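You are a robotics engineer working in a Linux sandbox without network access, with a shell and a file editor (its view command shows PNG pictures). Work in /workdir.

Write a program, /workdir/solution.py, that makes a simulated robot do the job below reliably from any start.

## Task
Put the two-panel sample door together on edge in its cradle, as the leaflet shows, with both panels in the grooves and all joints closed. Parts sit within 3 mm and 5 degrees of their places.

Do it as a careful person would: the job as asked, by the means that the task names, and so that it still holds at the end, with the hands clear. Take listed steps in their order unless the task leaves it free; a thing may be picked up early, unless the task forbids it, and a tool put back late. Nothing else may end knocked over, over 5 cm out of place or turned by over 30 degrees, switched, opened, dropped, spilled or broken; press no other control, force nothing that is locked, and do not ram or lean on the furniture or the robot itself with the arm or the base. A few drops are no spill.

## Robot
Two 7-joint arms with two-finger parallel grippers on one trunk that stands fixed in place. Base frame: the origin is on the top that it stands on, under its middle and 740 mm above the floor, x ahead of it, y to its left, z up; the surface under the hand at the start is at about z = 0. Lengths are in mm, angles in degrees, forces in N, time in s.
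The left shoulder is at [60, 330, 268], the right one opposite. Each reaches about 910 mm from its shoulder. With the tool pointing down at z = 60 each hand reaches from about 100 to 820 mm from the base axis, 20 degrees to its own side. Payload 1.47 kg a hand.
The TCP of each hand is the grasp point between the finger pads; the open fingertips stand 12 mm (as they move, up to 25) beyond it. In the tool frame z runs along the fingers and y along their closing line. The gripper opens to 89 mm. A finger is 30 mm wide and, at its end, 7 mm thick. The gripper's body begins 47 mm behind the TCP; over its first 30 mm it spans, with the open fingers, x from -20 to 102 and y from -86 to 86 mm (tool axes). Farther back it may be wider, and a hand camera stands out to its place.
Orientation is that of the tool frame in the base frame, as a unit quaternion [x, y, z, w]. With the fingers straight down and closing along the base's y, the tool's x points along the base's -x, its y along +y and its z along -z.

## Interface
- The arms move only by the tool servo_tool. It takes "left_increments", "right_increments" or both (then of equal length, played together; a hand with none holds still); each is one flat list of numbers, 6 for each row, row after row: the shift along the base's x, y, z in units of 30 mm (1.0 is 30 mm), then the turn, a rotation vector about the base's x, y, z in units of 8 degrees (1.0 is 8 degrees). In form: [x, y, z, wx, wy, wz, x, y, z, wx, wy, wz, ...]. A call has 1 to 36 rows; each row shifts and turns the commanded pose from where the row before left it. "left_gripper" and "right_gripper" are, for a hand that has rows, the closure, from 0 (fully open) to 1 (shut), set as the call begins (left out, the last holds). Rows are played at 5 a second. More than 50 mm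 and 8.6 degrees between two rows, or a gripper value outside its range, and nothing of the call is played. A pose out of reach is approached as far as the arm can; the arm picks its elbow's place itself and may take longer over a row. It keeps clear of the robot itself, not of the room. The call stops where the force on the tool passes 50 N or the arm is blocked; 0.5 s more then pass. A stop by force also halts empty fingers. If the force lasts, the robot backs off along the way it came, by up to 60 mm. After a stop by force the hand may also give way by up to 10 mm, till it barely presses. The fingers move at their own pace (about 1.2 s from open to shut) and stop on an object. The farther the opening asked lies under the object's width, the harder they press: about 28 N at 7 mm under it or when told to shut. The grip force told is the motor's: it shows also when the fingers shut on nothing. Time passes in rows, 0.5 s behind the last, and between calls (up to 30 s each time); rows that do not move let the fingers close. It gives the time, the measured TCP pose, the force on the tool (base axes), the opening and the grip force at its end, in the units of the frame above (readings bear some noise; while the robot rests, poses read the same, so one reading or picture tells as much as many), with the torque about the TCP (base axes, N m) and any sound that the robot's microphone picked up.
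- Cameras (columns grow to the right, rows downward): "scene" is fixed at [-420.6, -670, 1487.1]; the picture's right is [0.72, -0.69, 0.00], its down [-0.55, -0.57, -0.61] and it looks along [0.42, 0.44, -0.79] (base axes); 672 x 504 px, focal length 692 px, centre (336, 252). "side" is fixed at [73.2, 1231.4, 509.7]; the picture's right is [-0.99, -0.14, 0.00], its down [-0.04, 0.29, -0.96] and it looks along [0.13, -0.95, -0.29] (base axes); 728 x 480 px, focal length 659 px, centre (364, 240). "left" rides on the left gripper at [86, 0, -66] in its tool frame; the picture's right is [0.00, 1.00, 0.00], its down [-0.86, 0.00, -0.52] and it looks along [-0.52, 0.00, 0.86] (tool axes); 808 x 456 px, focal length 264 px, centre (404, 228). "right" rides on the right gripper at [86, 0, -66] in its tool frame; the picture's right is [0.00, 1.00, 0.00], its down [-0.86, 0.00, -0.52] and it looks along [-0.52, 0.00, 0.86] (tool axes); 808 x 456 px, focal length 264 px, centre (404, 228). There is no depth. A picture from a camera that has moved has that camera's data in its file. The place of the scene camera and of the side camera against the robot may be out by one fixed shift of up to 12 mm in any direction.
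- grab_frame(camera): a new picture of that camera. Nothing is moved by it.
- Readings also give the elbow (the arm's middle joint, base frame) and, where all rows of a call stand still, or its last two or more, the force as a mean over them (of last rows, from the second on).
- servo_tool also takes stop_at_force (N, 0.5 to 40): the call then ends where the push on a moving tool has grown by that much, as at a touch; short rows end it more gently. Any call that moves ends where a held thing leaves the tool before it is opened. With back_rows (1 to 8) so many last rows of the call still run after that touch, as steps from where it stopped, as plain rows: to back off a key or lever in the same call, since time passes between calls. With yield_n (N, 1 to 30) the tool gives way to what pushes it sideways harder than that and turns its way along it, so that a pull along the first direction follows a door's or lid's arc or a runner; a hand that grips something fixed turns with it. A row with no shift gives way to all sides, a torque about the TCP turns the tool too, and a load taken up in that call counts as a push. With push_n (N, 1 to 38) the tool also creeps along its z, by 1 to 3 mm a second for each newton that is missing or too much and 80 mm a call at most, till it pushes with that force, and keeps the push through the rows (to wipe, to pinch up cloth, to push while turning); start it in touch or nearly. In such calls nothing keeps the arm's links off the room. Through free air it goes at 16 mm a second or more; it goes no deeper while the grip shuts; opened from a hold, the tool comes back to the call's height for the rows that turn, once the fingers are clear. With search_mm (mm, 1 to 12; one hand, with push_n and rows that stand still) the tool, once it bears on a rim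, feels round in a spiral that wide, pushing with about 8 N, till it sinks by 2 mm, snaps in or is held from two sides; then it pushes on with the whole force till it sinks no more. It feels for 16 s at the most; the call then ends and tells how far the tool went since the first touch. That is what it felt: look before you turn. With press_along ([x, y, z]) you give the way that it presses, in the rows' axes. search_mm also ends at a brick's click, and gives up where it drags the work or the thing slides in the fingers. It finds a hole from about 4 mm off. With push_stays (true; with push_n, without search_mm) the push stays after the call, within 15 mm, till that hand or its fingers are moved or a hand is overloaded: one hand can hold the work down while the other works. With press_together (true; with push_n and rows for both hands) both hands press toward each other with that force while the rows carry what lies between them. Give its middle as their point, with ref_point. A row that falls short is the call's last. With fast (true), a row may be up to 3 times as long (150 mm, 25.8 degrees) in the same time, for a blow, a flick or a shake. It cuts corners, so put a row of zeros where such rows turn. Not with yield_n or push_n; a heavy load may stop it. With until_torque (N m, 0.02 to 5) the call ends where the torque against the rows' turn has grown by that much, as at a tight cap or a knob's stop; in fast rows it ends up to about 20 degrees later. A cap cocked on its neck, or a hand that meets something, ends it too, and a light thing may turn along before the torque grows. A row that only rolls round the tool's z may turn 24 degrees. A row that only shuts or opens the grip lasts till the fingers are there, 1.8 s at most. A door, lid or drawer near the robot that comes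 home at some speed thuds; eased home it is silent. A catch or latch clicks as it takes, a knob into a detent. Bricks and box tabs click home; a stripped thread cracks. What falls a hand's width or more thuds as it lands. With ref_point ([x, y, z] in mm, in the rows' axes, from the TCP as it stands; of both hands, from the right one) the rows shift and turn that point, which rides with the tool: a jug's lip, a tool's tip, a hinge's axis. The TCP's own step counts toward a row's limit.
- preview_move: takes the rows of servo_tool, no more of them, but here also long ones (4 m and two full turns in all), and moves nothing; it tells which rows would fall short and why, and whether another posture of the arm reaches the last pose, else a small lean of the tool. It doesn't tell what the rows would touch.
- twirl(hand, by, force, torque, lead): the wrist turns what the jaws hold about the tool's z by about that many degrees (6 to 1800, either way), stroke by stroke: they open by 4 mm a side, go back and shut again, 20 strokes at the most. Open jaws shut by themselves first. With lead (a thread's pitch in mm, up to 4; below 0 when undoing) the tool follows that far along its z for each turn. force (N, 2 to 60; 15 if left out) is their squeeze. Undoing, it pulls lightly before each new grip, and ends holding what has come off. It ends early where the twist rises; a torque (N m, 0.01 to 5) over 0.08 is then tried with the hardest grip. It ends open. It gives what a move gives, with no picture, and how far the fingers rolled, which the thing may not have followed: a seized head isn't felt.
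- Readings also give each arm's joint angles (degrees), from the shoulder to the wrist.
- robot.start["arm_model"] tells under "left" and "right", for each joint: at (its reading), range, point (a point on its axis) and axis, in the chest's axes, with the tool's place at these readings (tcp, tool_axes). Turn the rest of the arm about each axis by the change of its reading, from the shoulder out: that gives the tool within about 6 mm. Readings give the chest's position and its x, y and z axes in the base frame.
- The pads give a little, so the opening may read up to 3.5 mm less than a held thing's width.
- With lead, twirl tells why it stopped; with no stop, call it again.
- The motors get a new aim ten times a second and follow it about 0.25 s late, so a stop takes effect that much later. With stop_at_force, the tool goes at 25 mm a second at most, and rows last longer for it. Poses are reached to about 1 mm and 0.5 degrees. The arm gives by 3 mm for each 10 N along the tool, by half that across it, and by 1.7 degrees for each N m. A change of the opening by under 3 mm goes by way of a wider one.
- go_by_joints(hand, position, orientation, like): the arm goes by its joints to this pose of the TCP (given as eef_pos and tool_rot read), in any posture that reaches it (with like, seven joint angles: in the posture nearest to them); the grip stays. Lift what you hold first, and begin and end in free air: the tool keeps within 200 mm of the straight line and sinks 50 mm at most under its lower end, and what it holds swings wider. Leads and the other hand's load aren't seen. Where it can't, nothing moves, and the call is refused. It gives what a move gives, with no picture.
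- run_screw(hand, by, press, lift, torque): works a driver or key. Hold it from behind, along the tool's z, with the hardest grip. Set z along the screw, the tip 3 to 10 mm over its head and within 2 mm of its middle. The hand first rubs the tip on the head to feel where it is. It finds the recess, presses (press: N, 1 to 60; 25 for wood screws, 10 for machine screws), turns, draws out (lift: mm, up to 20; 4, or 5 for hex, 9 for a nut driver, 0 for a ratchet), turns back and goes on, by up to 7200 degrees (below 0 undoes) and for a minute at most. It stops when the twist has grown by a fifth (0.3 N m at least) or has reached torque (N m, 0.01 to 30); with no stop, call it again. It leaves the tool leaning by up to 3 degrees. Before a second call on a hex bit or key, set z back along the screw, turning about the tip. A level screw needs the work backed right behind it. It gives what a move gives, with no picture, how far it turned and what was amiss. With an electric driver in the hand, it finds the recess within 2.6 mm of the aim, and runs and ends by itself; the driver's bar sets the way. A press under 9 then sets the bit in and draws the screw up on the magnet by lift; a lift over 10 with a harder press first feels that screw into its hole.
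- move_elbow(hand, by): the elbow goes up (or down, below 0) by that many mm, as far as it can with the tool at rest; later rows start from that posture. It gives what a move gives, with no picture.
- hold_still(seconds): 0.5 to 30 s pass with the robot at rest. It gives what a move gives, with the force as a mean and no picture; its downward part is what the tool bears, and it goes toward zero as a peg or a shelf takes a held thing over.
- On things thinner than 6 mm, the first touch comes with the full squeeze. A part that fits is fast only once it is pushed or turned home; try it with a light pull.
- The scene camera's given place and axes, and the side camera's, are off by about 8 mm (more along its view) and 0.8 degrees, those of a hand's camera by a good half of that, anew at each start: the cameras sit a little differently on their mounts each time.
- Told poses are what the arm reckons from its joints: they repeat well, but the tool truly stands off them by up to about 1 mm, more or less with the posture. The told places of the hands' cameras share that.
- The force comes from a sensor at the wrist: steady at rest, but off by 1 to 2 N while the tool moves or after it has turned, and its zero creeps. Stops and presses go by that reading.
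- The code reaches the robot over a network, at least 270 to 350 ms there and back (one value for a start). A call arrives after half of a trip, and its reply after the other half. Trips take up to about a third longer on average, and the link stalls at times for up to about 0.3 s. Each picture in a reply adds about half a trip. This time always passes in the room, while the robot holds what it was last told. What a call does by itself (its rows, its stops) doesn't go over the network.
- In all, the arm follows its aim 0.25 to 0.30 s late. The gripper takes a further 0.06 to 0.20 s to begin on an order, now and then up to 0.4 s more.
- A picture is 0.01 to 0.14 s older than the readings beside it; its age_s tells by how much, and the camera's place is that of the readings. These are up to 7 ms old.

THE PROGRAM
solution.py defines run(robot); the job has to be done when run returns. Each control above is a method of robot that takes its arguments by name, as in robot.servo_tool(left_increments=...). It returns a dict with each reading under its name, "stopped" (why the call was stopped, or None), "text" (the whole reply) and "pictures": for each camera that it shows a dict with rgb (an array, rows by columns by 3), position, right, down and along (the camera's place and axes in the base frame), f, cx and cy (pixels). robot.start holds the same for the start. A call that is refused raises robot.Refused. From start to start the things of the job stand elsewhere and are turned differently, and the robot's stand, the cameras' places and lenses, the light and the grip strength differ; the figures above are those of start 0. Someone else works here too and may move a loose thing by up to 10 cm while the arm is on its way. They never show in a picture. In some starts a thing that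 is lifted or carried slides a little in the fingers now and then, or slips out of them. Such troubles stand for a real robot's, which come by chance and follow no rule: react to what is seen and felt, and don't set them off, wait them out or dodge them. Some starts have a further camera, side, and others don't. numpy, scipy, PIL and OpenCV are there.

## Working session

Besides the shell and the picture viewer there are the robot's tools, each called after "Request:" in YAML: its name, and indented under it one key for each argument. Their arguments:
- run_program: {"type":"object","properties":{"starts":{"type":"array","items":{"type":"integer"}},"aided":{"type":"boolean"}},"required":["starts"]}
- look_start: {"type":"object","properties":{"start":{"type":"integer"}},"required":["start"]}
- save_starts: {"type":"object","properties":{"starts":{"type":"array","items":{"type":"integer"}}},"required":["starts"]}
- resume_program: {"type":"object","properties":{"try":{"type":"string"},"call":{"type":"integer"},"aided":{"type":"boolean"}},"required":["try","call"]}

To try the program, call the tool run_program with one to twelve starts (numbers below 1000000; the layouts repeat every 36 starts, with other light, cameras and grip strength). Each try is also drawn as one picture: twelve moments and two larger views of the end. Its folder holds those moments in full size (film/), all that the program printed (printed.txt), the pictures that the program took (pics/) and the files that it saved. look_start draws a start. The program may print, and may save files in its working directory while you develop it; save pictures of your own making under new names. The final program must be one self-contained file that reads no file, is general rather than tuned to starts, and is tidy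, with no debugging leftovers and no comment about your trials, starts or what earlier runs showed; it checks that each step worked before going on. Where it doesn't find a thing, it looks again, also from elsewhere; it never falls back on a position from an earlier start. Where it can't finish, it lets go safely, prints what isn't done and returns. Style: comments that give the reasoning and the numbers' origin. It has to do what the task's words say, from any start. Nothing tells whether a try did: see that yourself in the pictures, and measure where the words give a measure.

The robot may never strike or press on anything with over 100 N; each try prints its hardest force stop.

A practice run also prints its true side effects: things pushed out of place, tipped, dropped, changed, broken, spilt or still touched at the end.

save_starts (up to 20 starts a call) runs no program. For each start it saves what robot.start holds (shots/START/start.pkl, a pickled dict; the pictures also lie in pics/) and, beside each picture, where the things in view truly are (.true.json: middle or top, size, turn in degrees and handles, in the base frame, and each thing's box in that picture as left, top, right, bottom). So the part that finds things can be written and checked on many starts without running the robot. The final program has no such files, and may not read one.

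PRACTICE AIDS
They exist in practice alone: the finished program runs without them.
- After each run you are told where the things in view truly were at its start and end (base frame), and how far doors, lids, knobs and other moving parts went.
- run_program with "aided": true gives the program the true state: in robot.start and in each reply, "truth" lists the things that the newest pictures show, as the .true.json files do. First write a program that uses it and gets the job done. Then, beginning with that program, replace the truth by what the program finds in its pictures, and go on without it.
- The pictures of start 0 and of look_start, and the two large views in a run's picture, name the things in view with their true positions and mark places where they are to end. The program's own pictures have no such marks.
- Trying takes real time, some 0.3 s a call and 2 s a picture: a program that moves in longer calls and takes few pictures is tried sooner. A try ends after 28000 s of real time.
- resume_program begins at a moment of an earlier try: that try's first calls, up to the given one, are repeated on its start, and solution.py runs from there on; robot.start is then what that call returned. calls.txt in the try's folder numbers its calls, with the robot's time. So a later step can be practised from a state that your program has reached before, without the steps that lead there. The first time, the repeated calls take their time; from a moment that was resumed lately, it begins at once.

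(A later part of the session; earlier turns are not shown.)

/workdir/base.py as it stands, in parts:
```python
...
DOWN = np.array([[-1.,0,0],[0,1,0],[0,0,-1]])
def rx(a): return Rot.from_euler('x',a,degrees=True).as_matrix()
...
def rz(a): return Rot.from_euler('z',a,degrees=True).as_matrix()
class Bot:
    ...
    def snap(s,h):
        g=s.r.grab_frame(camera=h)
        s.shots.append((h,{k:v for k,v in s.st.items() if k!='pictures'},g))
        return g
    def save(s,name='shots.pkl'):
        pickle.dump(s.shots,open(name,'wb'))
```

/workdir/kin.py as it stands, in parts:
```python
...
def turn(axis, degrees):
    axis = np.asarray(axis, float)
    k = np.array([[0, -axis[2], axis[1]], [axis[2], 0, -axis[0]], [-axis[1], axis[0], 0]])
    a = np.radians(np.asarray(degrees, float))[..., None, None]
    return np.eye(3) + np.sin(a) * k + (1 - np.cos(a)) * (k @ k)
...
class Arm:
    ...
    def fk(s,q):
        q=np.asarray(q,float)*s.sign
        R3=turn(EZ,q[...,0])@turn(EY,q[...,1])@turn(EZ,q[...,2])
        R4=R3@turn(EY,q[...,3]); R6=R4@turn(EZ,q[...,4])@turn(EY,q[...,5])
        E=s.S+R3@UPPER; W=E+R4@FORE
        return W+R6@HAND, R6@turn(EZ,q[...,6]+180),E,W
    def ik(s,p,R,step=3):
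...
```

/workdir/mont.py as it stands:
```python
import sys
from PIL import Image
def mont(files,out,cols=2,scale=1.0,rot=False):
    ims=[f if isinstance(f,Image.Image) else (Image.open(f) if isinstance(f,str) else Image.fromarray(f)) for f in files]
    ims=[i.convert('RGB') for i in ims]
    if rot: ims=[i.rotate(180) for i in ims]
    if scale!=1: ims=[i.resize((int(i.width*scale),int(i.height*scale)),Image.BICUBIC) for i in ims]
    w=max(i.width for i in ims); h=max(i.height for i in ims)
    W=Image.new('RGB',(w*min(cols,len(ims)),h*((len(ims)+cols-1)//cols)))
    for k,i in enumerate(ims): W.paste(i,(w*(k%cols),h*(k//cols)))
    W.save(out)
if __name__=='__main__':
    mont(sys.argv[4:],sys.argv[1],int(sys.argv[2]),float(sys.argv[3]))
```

Request:
run_program:
  starts: [3,11,5,18]
  aided: true

```text
start 3: the program ran to its end; ended at 40 s after 22 calls; force stops 0; side effects: none; picture: runs/004_start3/film.png
truly, at the start (base frame, mm): grooved door stile middle [474.0, 148.0, 23.0], turned -118.0 degrees; grooved door stile middle [195.0, -136.0, 23.0], turned -98.0 degrees; door end rail middle [161.0, 120.0, 10.0], turned -82.0 degrees; twin-grooved door rail middle [400.0, 505.0, 10.0], turned -40.0 degrees; door end rail middle [210.0, 305.0, 10.0], turned 168.0 degrees; small primed panel middle [320.0, -300.0, 78.0], turned -90.0 degrees; small primed panel middle [390.0, -300.0, 78.0], turned -90.0 degrees; leaflet middle [556.0, -238.0, 133.0], turned -93.0 degrees
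truly, at the end (base frame, mm): grooved door stile middle [474.0, 148.0, 23.0], turned -118.0 degrees; grooved door stile middle [195.0, -136.0, 23.0], turned -98.0 degrees; door end rail middle [161.0, 120.0, 10.0], turned -82.0 degrees; twin-grooved door rail middle [400.0, 505.0, 10.0], turned -40.0 degrees; door end rail middle [210.0, 305.0, 10.0], turned 168.0 degrees; small primed panel middle [320.0, -300.0, 78.0], turned -90.0 degrees; small primed panel middle [390.0, -300.0, 78.0], turned -90.0 degrees; leaflet middle [556.0, -238.0, 133.0], turned -93.0 degrees
, 131.0, -5.1, 76.4, 4.9] [-26.9, 360.0, 551.1] [0.1, 0.4, 0.5] real 14.6
want [ 76.5 -54.7 -50.  127.6 -38.8  93.6  39. ] [400. 330. 300.]
goj t 22.5 None [400.0, 329.7, 299.6] [78.0, -56.2, -50.3, 127.5, -39.8, 94.6, 40.1] [53.1, 557.7, 459.0] [0.2, 0.4, 0.3] real 16.3
['t: 22.5']
zero t 25.4 None [399.9, 329.9, 300.0] [77.8, -56.2, -50.2, 127.5, -39.8, 94.5, 40.0] [52.2, 558.0, 459.0] [0.0, 0.4, 0.4] real 17.9
down t 27.1 None [399.7, 329.8, 200.0] [76.7, -58.5, -60.7, 140.3, -48.8, 82.6, 42.5] [49.9, 571.0, 442.9] [0.2, 0.3, 0.5] real 18.8
up slow t 32.2 None [400.0, 330.1, 300.4] [77.3, -55.4, -50.2, 127.4, -39.3, 94.2, 39.9] [50.0, 556.2, 462.1] [0.1, 0.4, 0.4] real 21.4
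hold t 33.6 None [400.1, 330.1, 300.2] [77.3, -55.4, -50.2, 127.4, -39.3, 94.2, 39.9] [50.0, 556.2, 462.1] [0.2, 0.4, 0.4] real 22.2
hold t 34.9 None [400.1, 330.1, 300.2] [77.3, -55.4, -50.2, 127.4, -39.3, 94.2, 39.9] [50.0, 556.2, 462.1] [0.1, 0.4, 0.5] real 22.7
want [  0.  -24.8   0.  112.6   0.   92.2   0. ] [ 400. -330.  400.]
goj t 38.8 None [400.0, -330.6, 399.9] [0.1, -24.9, -0.3, 112.7, 0.1, 92.1, 0.1] [-16.0, -330.0, 555.9] [0.1, 0.4, 0.3] real 24.5
['t: 38.8']
{'stopped': None, 'text': 'every row is in reach', 'every row is in reach': '', 'truth': [{'name': 'grooved door stile', 'centre': [474.0, 148.0, 23.0], 'size': [340.0, 19.0, 45.0], 'yaw': -118.0, 'tilt': 0, 'foot_top_z': [0.0, 45.0]}, {'name': 'grooved door stile', 'centre': [195.0, -136.0, 23.0], 'size': [340.0, 19.0, 45.0], 'yaw': -98.0, 'tilt': 180, 'foot_top_z': [0.0, 45.0]}, {'name': 'door end rail', 'centre': [161.0, 120.0, 10.0], 'size': [45.0, 19.0, 172.0], 'yaw': -82.0, 'tilt': 90, 'foot_top_z': [0.0, 19.0]}, {'name': 'twin-grooved door rail', 'centre': [400.0, 505.0, 10.0], 'size': [45.0, 19.0, 172.0], 'yaw': -40.0, 'tilt': 90, 'foot_top_z': [0.0, 19.0]}, {'name': 'door end rail', 'centre': [210.0, 305.0, 10.0], 'size': [45.0, 19.0, 172.0], 'yaw': 168.0, 'tilt': 90, 'foot_top_z': [0.0, 19.0]}, {'name': 'small primed panel', 'centre': [320.0, -300.0, 78.0], 'size': [116.0, 6.0, 144.0], 'yaw': -90.0, 'tilt': 2, 'foot_top_z': [6.0, 151.0]}, {'name': 'small primed panel', 'centre': [390.0, -300.0, 78.0], 'size': [116.0, 6.0, 144.0], 'yaw': -90.0, 'tilt': 2, 'foot_top_z': [6.0, 151.0]}, {'name': 'leaflet', 'centre': [556.0, -238.0, 133.0], 'size': [420.0, 193.0, 265.0], 'yaw': -93.0, 'tilt': 0, 'foot_top_z': [0.0, 265.0]}], 'pictures': {}}
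grab 1.6679918766021729
grab 1.0322699546813965
2
cpu 0.95809006690979

start 11: the program ran to its end; ended at 40 s after 22 calls; force stops 0; side effects: none; picture: runs/004_start11/film.png
truly, at the start (base frame, mm): grooved door stile middle [160.0, 66.0, 23.0], turned -75.0 degrees; grooved door stile middle [255.0, -209.0, 23.0], turned -87.0 degrees; door end rail middle [572.0, 214.0, 10.0], turned -24.0 degrees; twin-grooved door rail middle [479.0, 386.0, 10.0], turned 128.0 degrees; door end rail middle [537.0, -4.0, 10.0], turned 81.0 degrees; small primed panel middle [321.0, -350.0, 78.0], turned -90.0 degrees; small primed panel middle [390.0, -350.0, 78.0], turned -90.0 degrees; leaflet middle [542.0, -336.0, 133.0], turned -99.0 degrees
truly, at the end (base frame, mm): grooved door stile middle [160.0, 66.0, 23.0], turned -75.0 degrees; grooved door stile middle [255.0, -209.0, 23.0], turned -87.0 degrees; door end rail middle [572.0, 214.0, 10.0], turned -24.0 degrees; twin-grooved door rail middle [479.0, 386.0, 10.0], turned 128.0 degrees; door end rail middle [537.0, -4.0, 10.0], turned 81.0 degrees; small primed panel middle [321.0, -350.0, 78.0], turned -90.0 degrees; small primed panel middle [390.0, -350.0, 78.0], turned -90.0 degrees; leaflet middle [542.0, -336.0, 133.0], turned -99.0 degrees
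-5.3, 76.5, 4.6] [-26.8, 362.1, 550.9] [-0.1, 0.2, -0.7] real 13.0
want [ 76.5 -54.7 -50.  127.6 -38.8  93.6  39. ] [400. 330. 300.]
goj t 22.5 None [400.1, 329.7, 299.9] [78.0, -56.2, -50.4, 127.4, -39.7, 94.7, 40.1] [53.1, 558.1, 459.1] [0.4, 0.1, -0.9] real 14.3
['t: 22.5']
zero t 25.4 None [400.0, 329.8, 300.0] [77.8, -56.1, -50.3, 127.5, -39.7, 94.6, 40.1] [52.0, 557.9, 459.2] [0.0, 0.2, -0.9] real 16.0
down t 27.1 None [400.4, 330.0, 199.8] [76.4, -58.7, -60.7, 140.5, -48.9, 82.3, 42.3] [49.0, 571.0, 442.1] [0.0, 0.1, -0.6] real 17.1
up slow t 32.2 None [399.4, 329.9, 300.9] [77.9, -56.2, -50.0, 127.5, -39.9, 94.8, 40.2] [52.0, 558.2, 458.9] [0.2, 0.1, -1.0] real 19.5
hold t 33.5 None [399.5, 330.0, 300.8] [77.9, -56.2, -50.1, 127.5, -39.9, 94.8, 40.1] [52.0, 558.2, 458.9] [0.3, 0.0, -0.8] real 20.4
hold t 34.9 None [399.5, 330.0, 300.8] [77.9, -56.2, -50.1, 127.5, -39.9, 94.8, 40.1] [52.0, 558.2, 458.9] [0.2, -0.1, -0.9] real 21.0
want [  0.  -24.8   0.  112.6   0.   92.2   0. ] [ 400. -330.  400.]
goj t 38.7 None [400.4, -330.2, 399.6] [0.2, -24.9, -0.1, 112.7, -0.2, 92.0, 0.4] [-16.0, -330.1, 556.0] [0.8, -0.1, 0.1] real 23.0
['t: 38.7']
{'stopped': None, 'text': 'every row is in reach', 'every row is in reach': '', 'truth': [{'name': 'grooved door stile', 'centre': [160.0, 66.0, 23.0], 'size': [340.0, 19.0, 45.0], 'yaw': -75.0, 'tilt': 0, 'foot_top_z': [0.0, 45.0]}, {'name': 'grooved door stile', 'centre': [255.0, -209.0, 23.0], 'size': [340.0, 19.0, 45.0], 'yaw': -87.0, 'tilt': 180, 'foot_top_z': [0.0, 45.0]}, {'name': 'door end rail', 'centre': [572.0, 214.0, 10.0], 'size': [45.0, 19.0, 172.0], 'yaw': -24.0, 'tilt': 90, 'foot_top_z': [0.0, 19.0]}, {'name': 'twin-grooved door rail', 'centre': [479.0, 386.0, 10.0], 'size': [45.0, 19.0, 172.0], 'yaw': 128.0, 'tilt':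 90, 'foot_top_z': [0.0, 19.0]}, {'name': 'door end rail', 'centre': [537.0, -4.0, 10.0], 'size': [45.0, 19.0, 172.0], 'yaw': 81.0, 'tilt': 90, 'foot_top_z': [0.0, 19.0]}, {'name': 'small primed panel', 'centre': [321.0, -350.0, 78.0], 'size': [116.0, 6.0, 144.0], 'yaw': -90.0, 'tilt': 2, 'foot_top_z': [6.0, 151.0]}, {'name': 'small primed panel', 'centre': [390.0, -350.0, 78.0], 'size': [116.0, 6.0, 144.0], 'yaw': -90.0, 'tilt': 2, 'foot_top_z': [6.0, 151.0]}, {'name': 'leaflet', 'centre': [542.0, -336.0, 133.0], 'size': [420.0, 193.0, 265.0], 'yaw': -99.0, 'tilt': 0, 'foot_top_z': [0.0, 265.0]}], 'pictures': {}}
grab 1.8556571006774902
grab 1.1876001358032227
2
cpu 1.1674115657806396

start 5: the program ran to its end; ended at 41 s after 22 calls; force stops 0; side effects: none; picture: runs/004_start5/film.png
truly, at the start (base frame, mm): grooved door stile middle [361.0, 195.0, 23.0], turned -8.0 degrees; grooved door stile middle [213.0, -148.0, 23.0], turned -81.0 degrees; door end rail middle [114.0, 166.0, 10.0], turned 117.0 degrees; twin-grooved door rail middle [609.0, 238.0, 10.0], turned 26.0 degrees; door end rail middle [427.0, 32.0, 10.0], turned 7.0 degrees; small primed panel middle [321.0, -350.0, 78.0], turned -90.0 degrees; small primed panel middle [390.0, -350.0, 78.0], turned -90.0 degrees; leaflet middle [559.0, -359.0, 133.0], turned -90.0 degrees
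truly, at the end (base frame, mm): grooved door stile middle [361.0, 195.0, 23.0], turned -8.0 degrees; grooved door stile middle [213.0, -148.0, 23.0], turned -81.0 degrees; door end rail middle [114.0, 166.0, 10.0], turned 117.0 degrees; twin-grooved door rail middle [609.0, 238.0, 10.0], turned 26.0 degrees; door end rail middle [427.0, 32.0, 10.0], turned 7.0 degrees; small primed panel middle [321.0, -350.0, 78.0], turned -90.0 degrees; small primed panel middle [390.0, -350.0, 78.0], turned -90.0 degrees; leaflet middle [559.0, -359.0, 133.0], turned -90.0 degrees
, 131.1, -4.9, 76.3, 4.3] [-27.0, 358.9, 550.9] [0.5, 0.1, 0.6] real 12.8
want [ 76.5 -54.7 -50.  127.6 -38.8  93.6  39. ] [400. 330. 300.]
goj t 22.9 None [400.2, 330.3, 300.2] [77.9, -56.2, -50.3, 127.4, -39.8, 94.7, 40.1] [53.0, 558.0, 459.1] [0.3, -0.4, 0.8] real 14.2
['t: 22.9']
zero t 25.9 None [400.1, 330.4, 300.0] [77.8, -56.1, -50.3, 127.5, -39.8, 94.6, 40.1] [52.1, 558.0, 459.1] [0.5, -0.2, 1.0] real 16.0
down t 27.6 None [400.1, 329.9, 200.0] [76.5, -58.8, -60.7, 140.4, -48.7, 82.4, 42.4] [48.9, 571.0, 442.1] [0.3, 0.0, 0.9] real 17.0
up slow t 32.7 None [399.6, 329.2, 301.1] [78.1, -55.9, -50.1, 127.3, -39.9, 94.9, 39.9] [53.2, 557.0, 460.0] [0.1, 0.1, 0.9] real 19.7
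hold t 34.1 None [399.6, 329.3, 301.0] [78.1, -55.9, -50.1, 127.3, -39.9, 95.0, 39.9] [53.2, 557.0, 460.0] [0.2, 0.1, 0.5] real 20.7
hold t 35.5 None [399.6, 329.3, 301.0] [78.1, -55.9, -50.1, 127.3, -39.9, 95.0, 39.9] [53.2, 557.0, 460.0] [0.2, 0.1, 0.8] real 21.5
want [  0.  -24.8   0.  112.6   0.   92.2   0. ] [ 400. -330.  400.]
goj t 39.3 None [399.9, -330.1, 400.2] [0.4, -24.8, -0.3, 112.5, -0.1, 92.3, 0.1] [-15.0, -331.1, 555.8] [0.2, -0.4, 0.1] real 24.0
['t: 39.3']
{'stopped': None, 'text': 'every row is in reach', 'every row is in reach': '', 'truth': [{'name': 'grooved door stile', 'centre': [361.0, 195.0, 23.0], 'size': [340.0, 19.0, 45.0], 'yaw': -8.0, 'tilt': 0, 'foot_top_z': [0.0, 45.0]}, {'name': 'grooved door stile', 'centre': [213.0, -148.0, 23.0], 'size': [340.0, 19.0, 45.0], 'yaw': -81.0, 'tilt': 180, 'foot_top_z': [0.0, 45.0]}, {'name': 'door end rail', 'centre': [114.0, 166.0, 10.0], 'size': [45.0, 19.0, 172.0], 'yaw': 117.0, 'tilt': 90, 'foot_top_z': [0.0, 19.0]}, {'name': 'twin-grooved door rail', 'centre': [609.0, 238.0, 10.0], 'size': [45.0, 19.0, 172.0], 'yaw': 26.0, 'tilt': 90, 'foot_top_z': [0.0, 19.0]}, {'name': 'door end rail', 'centre': [427.0, 32.0, 10.0], 'size': [45.0, 19.0, 172.0], 'yaw': 7.0, 'tilt': 90, 'foot_top_z': [0.0, 19.0]}, {'name': 'small primed panel', 'centre': [321.0, -350.0, 78.0], 'size': [116.0, 6.0, 144.0], 'yaw': -90.0, 'tilt': 2, 'foot_top_z': [6.0, 151.0]}, {'name': 'small primed panel', 'centre': [390.0, -350.0, 78.0], 'size': [116.0, 6.0, 144.0], 'yaw': -90.0, 'tilt': 2, 'foot_top_z': [6.0, 151.0]}, {'name': 'leaflet', 'centre': [559.0, -359.0, 133.0], 'size': [420.0, 193.0, 265.0], 'yaw': -90.0, 'tilt': 0, 'foot_top_z': [0.0, 265.0]}], 'pictures': {}}
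grab 1.6450145244598389
grab 0.9572494029998779
2
cpu 1.1517622470855713

start 18: the program ran to its end; ended at 40 s after 22 calls; force stops 0; side effects: none; picture: runs/004_start18/film.png
truly, at the start (base frame, mm): grooved door stile middle [209.0, 227.0, 23.0], turned -70.0 degrees; grooved door stile middle [208.0, -203.0, 23.0], turned -98.0 degrees; door end rail middle [144.0, 87.0, 10.0], turned 6.0 degrees; twin-grooved door rail middle [411.0, 120.0, 10.0], turned 22.0 degrees; door end rail middle [571.0, 68.0, 10.0], turned -106.0 degrees; small primed panel middle [321.0, -300.0, 78.0], turned -90.0 degrees; small primed panel middle [390.0, -300.0, 78.0], turned -90.0 degrees; leaflet middle [581.0, -288.0, 133.0], turned -88.0 degrees
truly, at the end (base frame, mm): grooved door stile middle [209.0, 227.0, 23.0], turned -70.0 degrees; grooved door stile middle [208.0, -203.0, 23.0], turned -98.0 degrees; door end rail middle [144.0, 87.0, 10.0], turned 6.0 degrees; twin-grooved door rail middle [411.0, 120.0, 10.0], turned 22.0 degrees; door end rail middle [571.0, 68.0, 10.0], turned -106.0 degrees; small primed panel middle [321.0, -300.0, 78.0], turned -90.0 degrees; small primed panel middle [390.0, -300.0, 78.0], turned -90.0 degrees; leaflet middle [581.0, -288.0, 133.0], turned -88.0 degrees
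, 76.6, 4.4] [-27.1, 359.9, 550.9] [2.0, -1.9, -2.6] real 12.7
want [ 76.5 -54.7 -50.  127.6 -38.8  93.6  39. ] [400. 330. 300.]
goj t 22.3 None [400.6, 329.4, 299.8] [78.0, -56.0, -50.5, 127.3, -39.7, 94.6, 40.1] [53.0, 558.1, 459.0] [1.6, -1.8, -2.1] real 13.9
['t: 22.3']
zero t 25.1 None [400.2, 329.5, 299.9] [77.9, -56.0, -50.3, 127.4, -39.7, 94.6, 40.0] [53.0, 556.8, 460.0] [1.7, -1.8, -2.4] real 15.3
down t 26.8 None [399.5, 330.4, 200.2] [76.4, -59.0, -60.7, 140.5, -48.8, 82.5, 42.3] [49.1, 572.2, 441.0] [1.7, -1.7, -1.9] real 16.7
up slow t 31.7 None [399.7, 330.3, 300.3] [77.8, -56.2, -50.2, 127.4, -39.8, 94.7, 40.4] [52.0, 558.1, 458.9] [1.5, -2.1, -2.0] real 19.8
hold t 33.0 None [399.8, 330.4, 300.2] [77.8, -56.1, -50.2, 127.4, -39.8, 94.7, 40.4] [52.0, 558.1, 458.9] [1.7, -1.8, -2.2] real 20.7
hold t 34.3 None [399.8, 330.4, 300.2] [77.8, -56.1, -50.2, 127.4, -39.8, 94.7, 40.4] [52.0, 558.1, 458.9] [1.4, -1.7, -2.2] real 21.4
want [  0.  -24.8   0.  112.6   0.   92.2   0. ] [ 400. -330.  400.]
goj t 38.1 None [399.7, -330.3, 399.6] [1.0, -24.9, -0.7, 112.8, -0.4, 92.1, 0.3] [-16.0, -332.1, 556.1] [-0.5, 0.0, 1.1] real 23.4
['t: 38.1']
{'stopped': None, 'text': 'every row is in reach', 'every row is in reach': '', 'truth': [{'name': 'grooved door stile', 'centre': [209.0, 227.0, 23.0], 'size': [340.0, 19.0, 45.0], 'yaw': -70.0, 'tilt': 0, 'foot_top_z': [0.0, 45.0]}, {'name': 'grooved door stile', 'centre': [208.0, -203.0, 23.0], 'size': [340.0, 19.0, 45.0], 'yaw': -98.0, 'tilt': 180, 'foot_top_z': [0.0, 45.0]}, {'name': 'door end rail', 'centre': [144.0, 87.0, 10.0], 'size': [45.0, 19.0, 172.0], 'yaw': 6.0, 'tilt': 90, 'foot_top_z': [0.0, 19.0]}, {'name': 'twin-grooved door rail', 'centre': [411.0, 120.0, 10.0], 'size': [45.0, 19.0, 172.0], 'yaw': 22.0, 'tilt':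 90, 'foot_top_z': [0.0, 19.0]}, {'name': 'door end rail', 'centre': [571.0, 68.0, 10.0], 'size': [45.0, 19.0, 172.0], 'yaw': -106.0, 'tilt': 90, 'foot_top_z': [0.0, 19.0]}, {'name': 'small primed panel', 'centre': [321.0, -300.0, 78.0], 'size': [116.0, 6.0, 144.0], 'yaw': -90.0, 'tilt': 2, 'foot_top_z': [6.0, 151.0]}, {'name': 'small primed panel', 'centre': [390.0, -300.0, 78.0], 'size': [116.0, 6.0, 144.0], 'yaw': -90.0, 'tilt': 2, 'foot_top_z': [6.0, 151.0]}, {'name': 'leaflet', 'centre': [581.0, -288.0, 133.0], 'size': [420.0, 193.0, 265.0], 'yaw': -88.0, 'tilt': 0, 'foot_top_z': [0.0, 265.0]}], 'pictures': {}}
grab 1.7634620666503906
grab 0.8140223026275635
2
cpu 0.9522082805633545
```

```bash
cd /workdir; ls runs; cat $(ls -d runs/*start3 | tail -1)/printed.txt | sed "s/'truth'.*//" | cut -c1-700; grep real $(ls -d runs/*start18 | tail -1)/printed.txt | tail -1
```

```text
003_start3
004_start11
004_start18
004_start3
004_start5
{'stopped': None, 'text': 'left hand would fall short: row 4 (row 4: joint 1 at its end (1 is at the shoulder); short by 371.0 mm and 0.0 degrees; no clear posture reaches the last pose from here)', 'left hand would fall short': 'row 4 (row 4: joint 1 at its end (1 is at the shoulder); short by 371.0 mm and 0.0 degrees; no clear posture reaches the last pose from here)', 
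{'stopped': None, 'text': 'every row is in reach', 'every row is in reach': '', 
{'stopped': None, 'text': 'every row is in reach', 'every row is in reach': '', 
{'stopped': None, 'text': "left hand would fall short: row 2, 3 (row 2: the arm would meet the robot's body; short by 0.0 mm and 69.0 degrees; another posture of the arm reaches the last pose)", 'left hand would fall short': "row 2, 3 (row 2: the arm would meet the robot's body; short by 0.0 mm and 69.0 degrees; another posture of the arm reaches the last pose)", 
want [ -0.  -27.2  -0.  130.9  -0.   76.3  -0. ] [400. 330. 300.]
goj t 5.0 None [400.3, 330.2, 300.0] [0.2, -27.1, -0.2, 130.8, 0.0, 76.4, 0.2] [-27.1, 330.0, 553.0] [0.0, 0.3, 0.3] real 3.9
['t: 5.0']
zero t 7.9 None [400.2, 330.1, 300.2] [0.3, -27.1, -0.2, 130.8, 0.0, 76.3, 0.1] [-27.1, 330.9, 553.0] [0.2, 0.5, 0.3] real 6.2
down t 9.7 None [400.4, 330.1, 199.1] [0.2, -23.4, -0.3, 144.6, 0.0, 58.9, 0.1] [-7.9, 330.9, 557.9] [0.3, 0.2, 0.4] real 7.5
y t 11.4 None [399.6, 430.3, 200.8] [-5.8, -21.1, -9.9, 142.3, -4.4, 58.4, -12.9] [1.9, 333.0, 559.8] [0.3, 0.3, 0.3] real 8.6
x t 13.1 None [500.2, 429.4, 199.4] [-3.6, -1.7, -8.9, 123.8, -0.7, 57.9, -12.4] [103.0, 341.1, 562.0] [0.2, 0.7, 0.1] real 9.9
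rz t 15.6 None [500.1, 430.3, 201.0] [-4.7, -2.0, -8.1, 123.9, -0.2, 57.8, 47.5] [101.0, 340.8, 563.1] [0.1, 0.4, 0.4] real 11.5
rx t 17.4 None [500.3, 429.8, 199.8] [0.1, -1.6, 0.0, 127.1, -35.2, 59.8, 79.5] [105.1, 330.1, 561.8] [0.0, 0.6, 0.3] real 12.7
back t 20.1 None [399.6, 330.0, 300.1] [13.0, -28.0, -10.3, 131.0, -5.1, 76.4, 4.9] [-26.9, 360.0, 551.1] [0.1, 0.4, 0.5] real 14.6
want [ 76.5 -54.7 -50.  127.6 -38.8  93.6  39. ] [400. 330. 300.]
goj t 22.5 None [400.0, 329.7, 299.6] [78.0, -56.2, -50.3, 127.5, -39.8, 94.6, 40.1] [53.1, 557.7, 459.0] [0.2, 0.4, 0.3] real 16.3
['t: 22.5']
zero t 25.4 None [399.9, 329.9, 300.0] [77.8, -56.2, -50.2, 127.5, -39.8, 94.5, 40.0] [52.2, 558.0, 459.0] [0.0, 0.4, 0.4] real 17.9
down t 27.1 None [399.7, 329.8, 200.0] [76.7, -58.5, -60.7, 140.3, -48.8, 82.6, 42.5] [49.9, 571.0, 442.9] [0.2, 0.3, 0.5] real 18.8
up slow t 32.2 None [400.0, 330.1, 300.4] [77.3, -55.4, -50.2, 127.4, -39.3, 94.2, 39.9] [50.0, 556.2, 462.1] [0.1, 0.4, 0.4] real 21.4
hold t 33.6 None [400.1, 330.1, 300.2] [77.3, -55.4, -50.2, 127.4, -39.3, 94.2, 39.9] [50.0, 556.2, 462.1] [0.2, 0.4, 0.4] real 22.2
hold t 34.9 None [400.1, 330.1, 300.2] [77.3, -55.4, -50.2, 127.4, -39.3, 94.2, 39.9] [50.0, 556.2, 462.1] [0.1, 0.4, 0.5] real 22.7
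want [  0.  -24.8   0.  112.6   0.   92.2   0. ] [ 400. -330.  400.]
goj t 38.8 None [400.0, -330.6, 399.9] [0.1, -24.9, -0.3, 112.7, 0.1, 92.1, 0.1] [-16.0, -330.0, 555.9] [0.1, 0.4, 0.3] real 24.5
['t: 38.8']
{'stopped': None, 'text': 'every row is in reach', 'every row is in reach': '', 
grab 1.6679918766021729
grab 1.0322699546813965
2
cpu 0.95809006690979
goj t 38.1 None [399.7, -330.3, 399.6] [1.0, -24.9, -0.7, 112.8, -0.4, 92.1, 0.3] [-16.0, -332.1, 556.1] [-0.5, 0.0, 1.1] real 23.4
```

```bash
cd /workdir
cat > expl.py <<'EOF'
CAMR=np.array([[0,1,0],[-.855,0,-.5186],[-.5186,0,.855]]).T; CAMP=np.array([86.5,0,-66.])
CAMR=Rot.from_matrix(CAMR).as_matrix()
LOG=open('log.txt','w')
def log(*a): print(*a,file=LOG,flush=True)
class X(Bot):
    A={h:Arm(h) for h in ('left','right')}
    def best(s,h,p,R):
        q=s.A[h].ik(np.array(p,float),R)
        if not len(q): return None,1e9
        _,_,E,W=s.A[h].fk(q)
        c=(np.abs(q[:,[0,2,4,6]])*[.3,1,.5,.3]).sum(1)+np.maximum(0,400-E[:,2])+10*np.maximum(0,170-np.hypot(*(W-s.A[h].S)[:,:2].T))+20*np.maximum(0,q[:,3]-160)+5*np.maximum(0,-q[:,5])
        return q[c.argmin()],c.min()
    def goj(s,h,p,R,q=None):
        if q is None: q,c=s.best(h,p,R)
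        if q is None: log('no ik',p); return False
        try:
            s.st=s.r.go_by_joints(hand=h,position=[float(x) for x in p],orientation=[float(x) for x in Rot.from_matrix(R).as_quat()],like=[float(x) for x in q])
            log('goj',h,np.round(p),np.round(q),s.st['stopped']); return True
        except s.r.Refused as e: log('refused',np.round(p),np.round(q),e); return False
    def view(s,h,target,dist,az,el,rolls=range(0,360,15),minz=60):
        target=np.array(target,float)
        a=-rz(az)@np.array([np.cos(np.radians(el)),0,np.sin(np.radians(el))]); cam=target-a*dist
        r0=rz(az)@np.array([0,-1.,0]); out=[]
        for roll in rolls:
            r=turn(a,roll)@r0; Rc=np.c_[r,np.cross(a,r),a]@rx(-12); R=Rc@CAMR.T; p=cam-R@CAMP
            low=min((p+R@np.array(x))[2] for x in ([0,55,15],[0,-55,15],[0,86,-47],[0,-86,-47],[-60,0,-130],[-60,0,-250]))
            if low<minz: continue
            q,c=s.best(h,p,R); out.append((c+300*(1+R[2,2]),p,R,q))
        out.sort(key=lambda x:x[0])
        for c,p,R,q in out[:3]:
            if q is not None and s.goj(h,p,R,q):
                s.st=s.r.hold_still(seconds=0.5); return s.snap(h)
        log('no view',target,az,el)
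EOF
cat base.py kin.py expl.py > solution.py; cat >> solution.py <<'EOF'
def run(robot):
    b=X(robot)
    b.goj('left',[200,680,380],rz(60+180)@DOWN)
    h='right'
    for t,d,az,el in [([320,0,10],280,180,85),([320,0,10],280,90,70),([320,0,10],280,-90,70),([320,0,10],260,0,70),([320,0,10],260,180,55),
        ([320,130,30],170,180,88),([320,130,30],170,180,45),([320,130,30],170,-90,45),([320,130,30],170,-135,35),([320,130,30],170,-45,50),([320,-130,30],200,90,45),
        ([350,300,25],170,-90,80),([350,300,25],190,-135,45),
        ([474,148,45],200,-30,88),([474,148,45],130,-118,88),([405,18,45],130,-118,88),([405,18,45],130,62,60),([405,18,45],130,-118,55),([474,148,45],130,-118,55),([474,148,45],200,150,60),
        ([161,120,10],150,0,88),([161,120,10],150,-80,45),([161,120,10],150,-82,25),([161,120,10],180,0,40),([161,120,10],170,-45,30),([161,120,10],170,70,55),
        ([355,-300,60],260,0,88),([355,-300,60],260,90,45),([355,-300,60],260,-90,40),([355,-300,60],260,-135,40),([355,-300,150],130,-90,60)]:
        b.view(h,t,d,az,el,minz=165 if t[1]==-300 else (35 if t[0]==161 else 55))
    # the other gripper
    b.goj('right',[350,-330,400],DOWN)
    for g in (0,0.5,0.8,1):
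        for yaw in ((0,45,90,135,180,270) if g==0 else (90,0) if g==1 else (90,)):
            b.goj('left',[400,150,300],rz(yaw)@DOWN)
            b.st=robot.servo_tool(left_increments=[0]*6*8,left_gripper=g); log(g,b.st['left_opening'])
            if g==0 and yaw==0: b.view('right',[400,150,400],260,-90,0,rolls=(90,270))
            else: b.snap('right')
    b.save()
    b.goj('left',[200,680,380],rz(60+180)@DOWN)
    b.goj('right',[350,-450,80],DOWN)
    b.goj('right',[350,-300,80],DOWN)
    b.goj('right',[350,-120,80],DOWN)
    log(b.st['text'])
EOF
```

```text
(no output)
```

Request:
run_program:
  starts: [3]

```text
start 3: the program ran to its end; ended at 240 s after 131 calls; force stops 2, the hardest at 70 N; side effects: sd panel2 is still touched; picture: runs/005_start3/film.png
truly, at the start (base frame, mm): grooved door stile middle [474.0, 148.0, 23.0], turned -118.0 degrees; grooved door stile middle [195.0, -136.0, 23.0], turned -98.0 degrees; door end rail middle [161.0, 120.0, 10.0], turned -82.0 degrees; twin-grooved door rail middle [400.0, 505.0, 10.0], turned -40.0 degrees; door end rail middle [210.0, 305.0, 10.0], turned 168.0 degrees; small primed panel middle [320.0, -300.0, 78.0], turned -90.0 degrees; small primed panel middle [390.0, -300.0, 78.0], turned -90.0 degrees; leaflet middle [556.0, -238.0, 133.0], turned -93.0 degrees
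truly, at the end (base frame, mm): grooved door stile middle [474.0, 148.0, 23.0], turned -118.0 degrees; grooved door stile middle [195.0, -136.0, 23.0], turned -98.0 degrees; door end rail middle [161.0, 120.0, 10.0], turned -82.0 degrees; twin-grooved door rail middle [400.0, 505.0, 10.0], turned -40.0 degrees; door end rail middle [210.0, 305.0, 10.0], turned 168.0 degrees; small primed panel middle [320.0, -300.0, 78.0], turned -90.0 degrees; small primed panel middle [372.0, -261.0, 95.0], turned -94.0 degrees; leaflet middle [556.0, -238.0, 133.0], turned -93.0 degrees
```

```bash
cd /workdir; d=$(ls -d runs/*start3 | tail -1); grep -v "None$" $d/log.txt | cut -c1-300; tail -22 $d/log.txt | head -3; python3 -c "
import pickle
from mont import *
s=pickle.load(open('$d/shots.pkl','rb')); print(len(s))
ims=[g['pictures'][h]['rgb'] for h,st,g in s]
mont(ims,'v/a.png',6,0.41)
"
```

```text
0 88.7
0 88.7
0 88.7
0 88.7
0 88.7
0 88.7
0.5 44.8
0.8 17.7
1 0.0
1 0.0
goj right [ 350 -300   80] [   6.  -19.   -0.  164.   -0.   35. -174.] stopped (right hand): the force on the tool passed its limit at 70 N (the readings are from after the stop); the commanded pose is now the measured one
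goj right [ 350 -120   80] [  37.   -6.   -1.  151.   -0.   35. -144.] stopped (right hand): the force on the tool passed its limit at 62 N (the readings are from after the stop); the commanded pose is now the measured one
t: 239.4
left_eef_pos: [199.6, 680.0, 380.1]
left_tool_rot: [0.866, 0.5, 0.0, 0.002]
left_wrist_force: [0.8, 0.2, 0.1]
left_torque: [-0.05, 0.11, -0.01]
left_opening: 0.0
left_grip_force: 22.7
left_joint angles: [-70.1, -18.6, 1.4, 110.8, 0.6, 88.0, -8.8]
left_elbow: [46.0, 287.9, 562.1]
right_eef_pos: [430.9, -293.1, 109.5]
right_tool_rot: [0.863, 0.504, -0.005, -0.026]
right_wrist_force: [14.7, -0.4, 2.8]
right_torque: [0.03, 0.96, -0.5]
right_opening: 84.7
right_grip_force: 0.2
right_joint angles: [8.6, -6.1, -4.0, 144.9, 2.9, 43.1, -58.0]
right_elbow: [81.0, -330.0, 565.1]
chest position: [-0.1, 0.1, 268.1]
chest axes: [[1.0, 0.0, 0.0], [0.0, 1.0, 0.0], [0.0, 0.0, 1.0]]
stops so far: 2, the hardest at 70 N
stopped (right hand): the force on the tool passed its limit at 62 N (the readings are from after the stop); the commanded pose is now the measured one
goj right [ 350 -120   80] [  37.   -6.   -1.  151.   -0.   35. -144.] stopped (right hand): the force on the tool passed its limit at 62 N (the readings are from after the stop); the commanded pose is now the measured one
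t: 239.4
left_eef_pos: [199.6, 680.0, 380.1]
41
```

View /workdir/v/a.png

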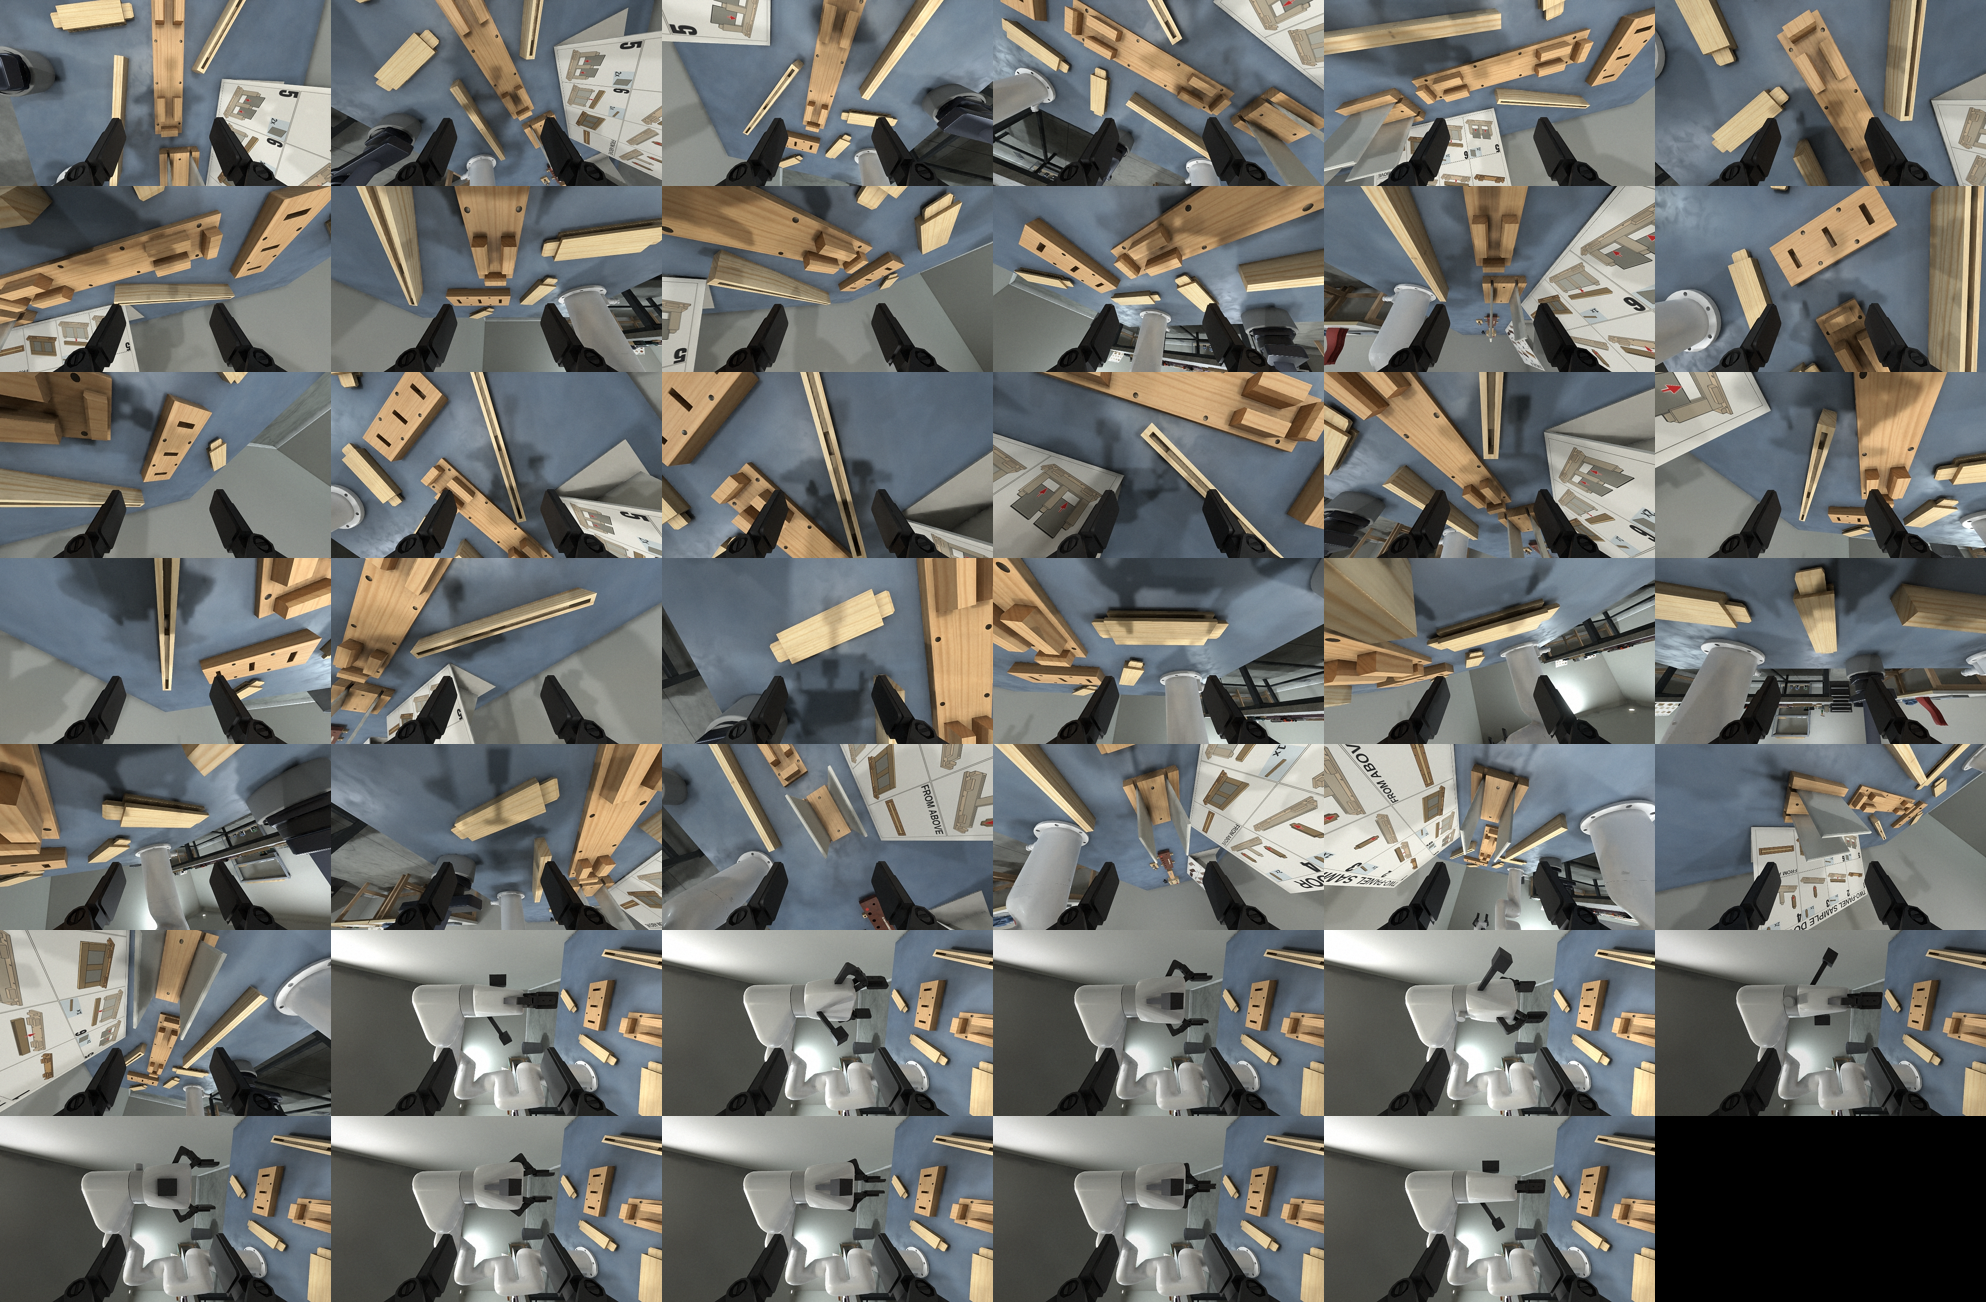

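```bash
cd /workdir; python3 -c "
import pickle
from mont import *
s=pickle.load(open('runs/005_start3/shots.pkl','rb'))
ims=[g['pictures'][h]['rgb'] for h,st,g in s]
def c(i,x,y,w=220,h=160): return ims[i][max(0,y-h//2):max(0,y-h//2)+h,x-w//2:x+w//2]
mont([c(7,404,160),c(8,440,170),c(6,470,150),c(20,500,140),c(21,300,170),c(23,404,110),c(22,300,190),c(16,404,120),c(15,420,190),c(27,404,130),c(30,404,130,220),c(17,404,170)],'v/a.png',3,2.7)
"
```

```text
(no output)
```

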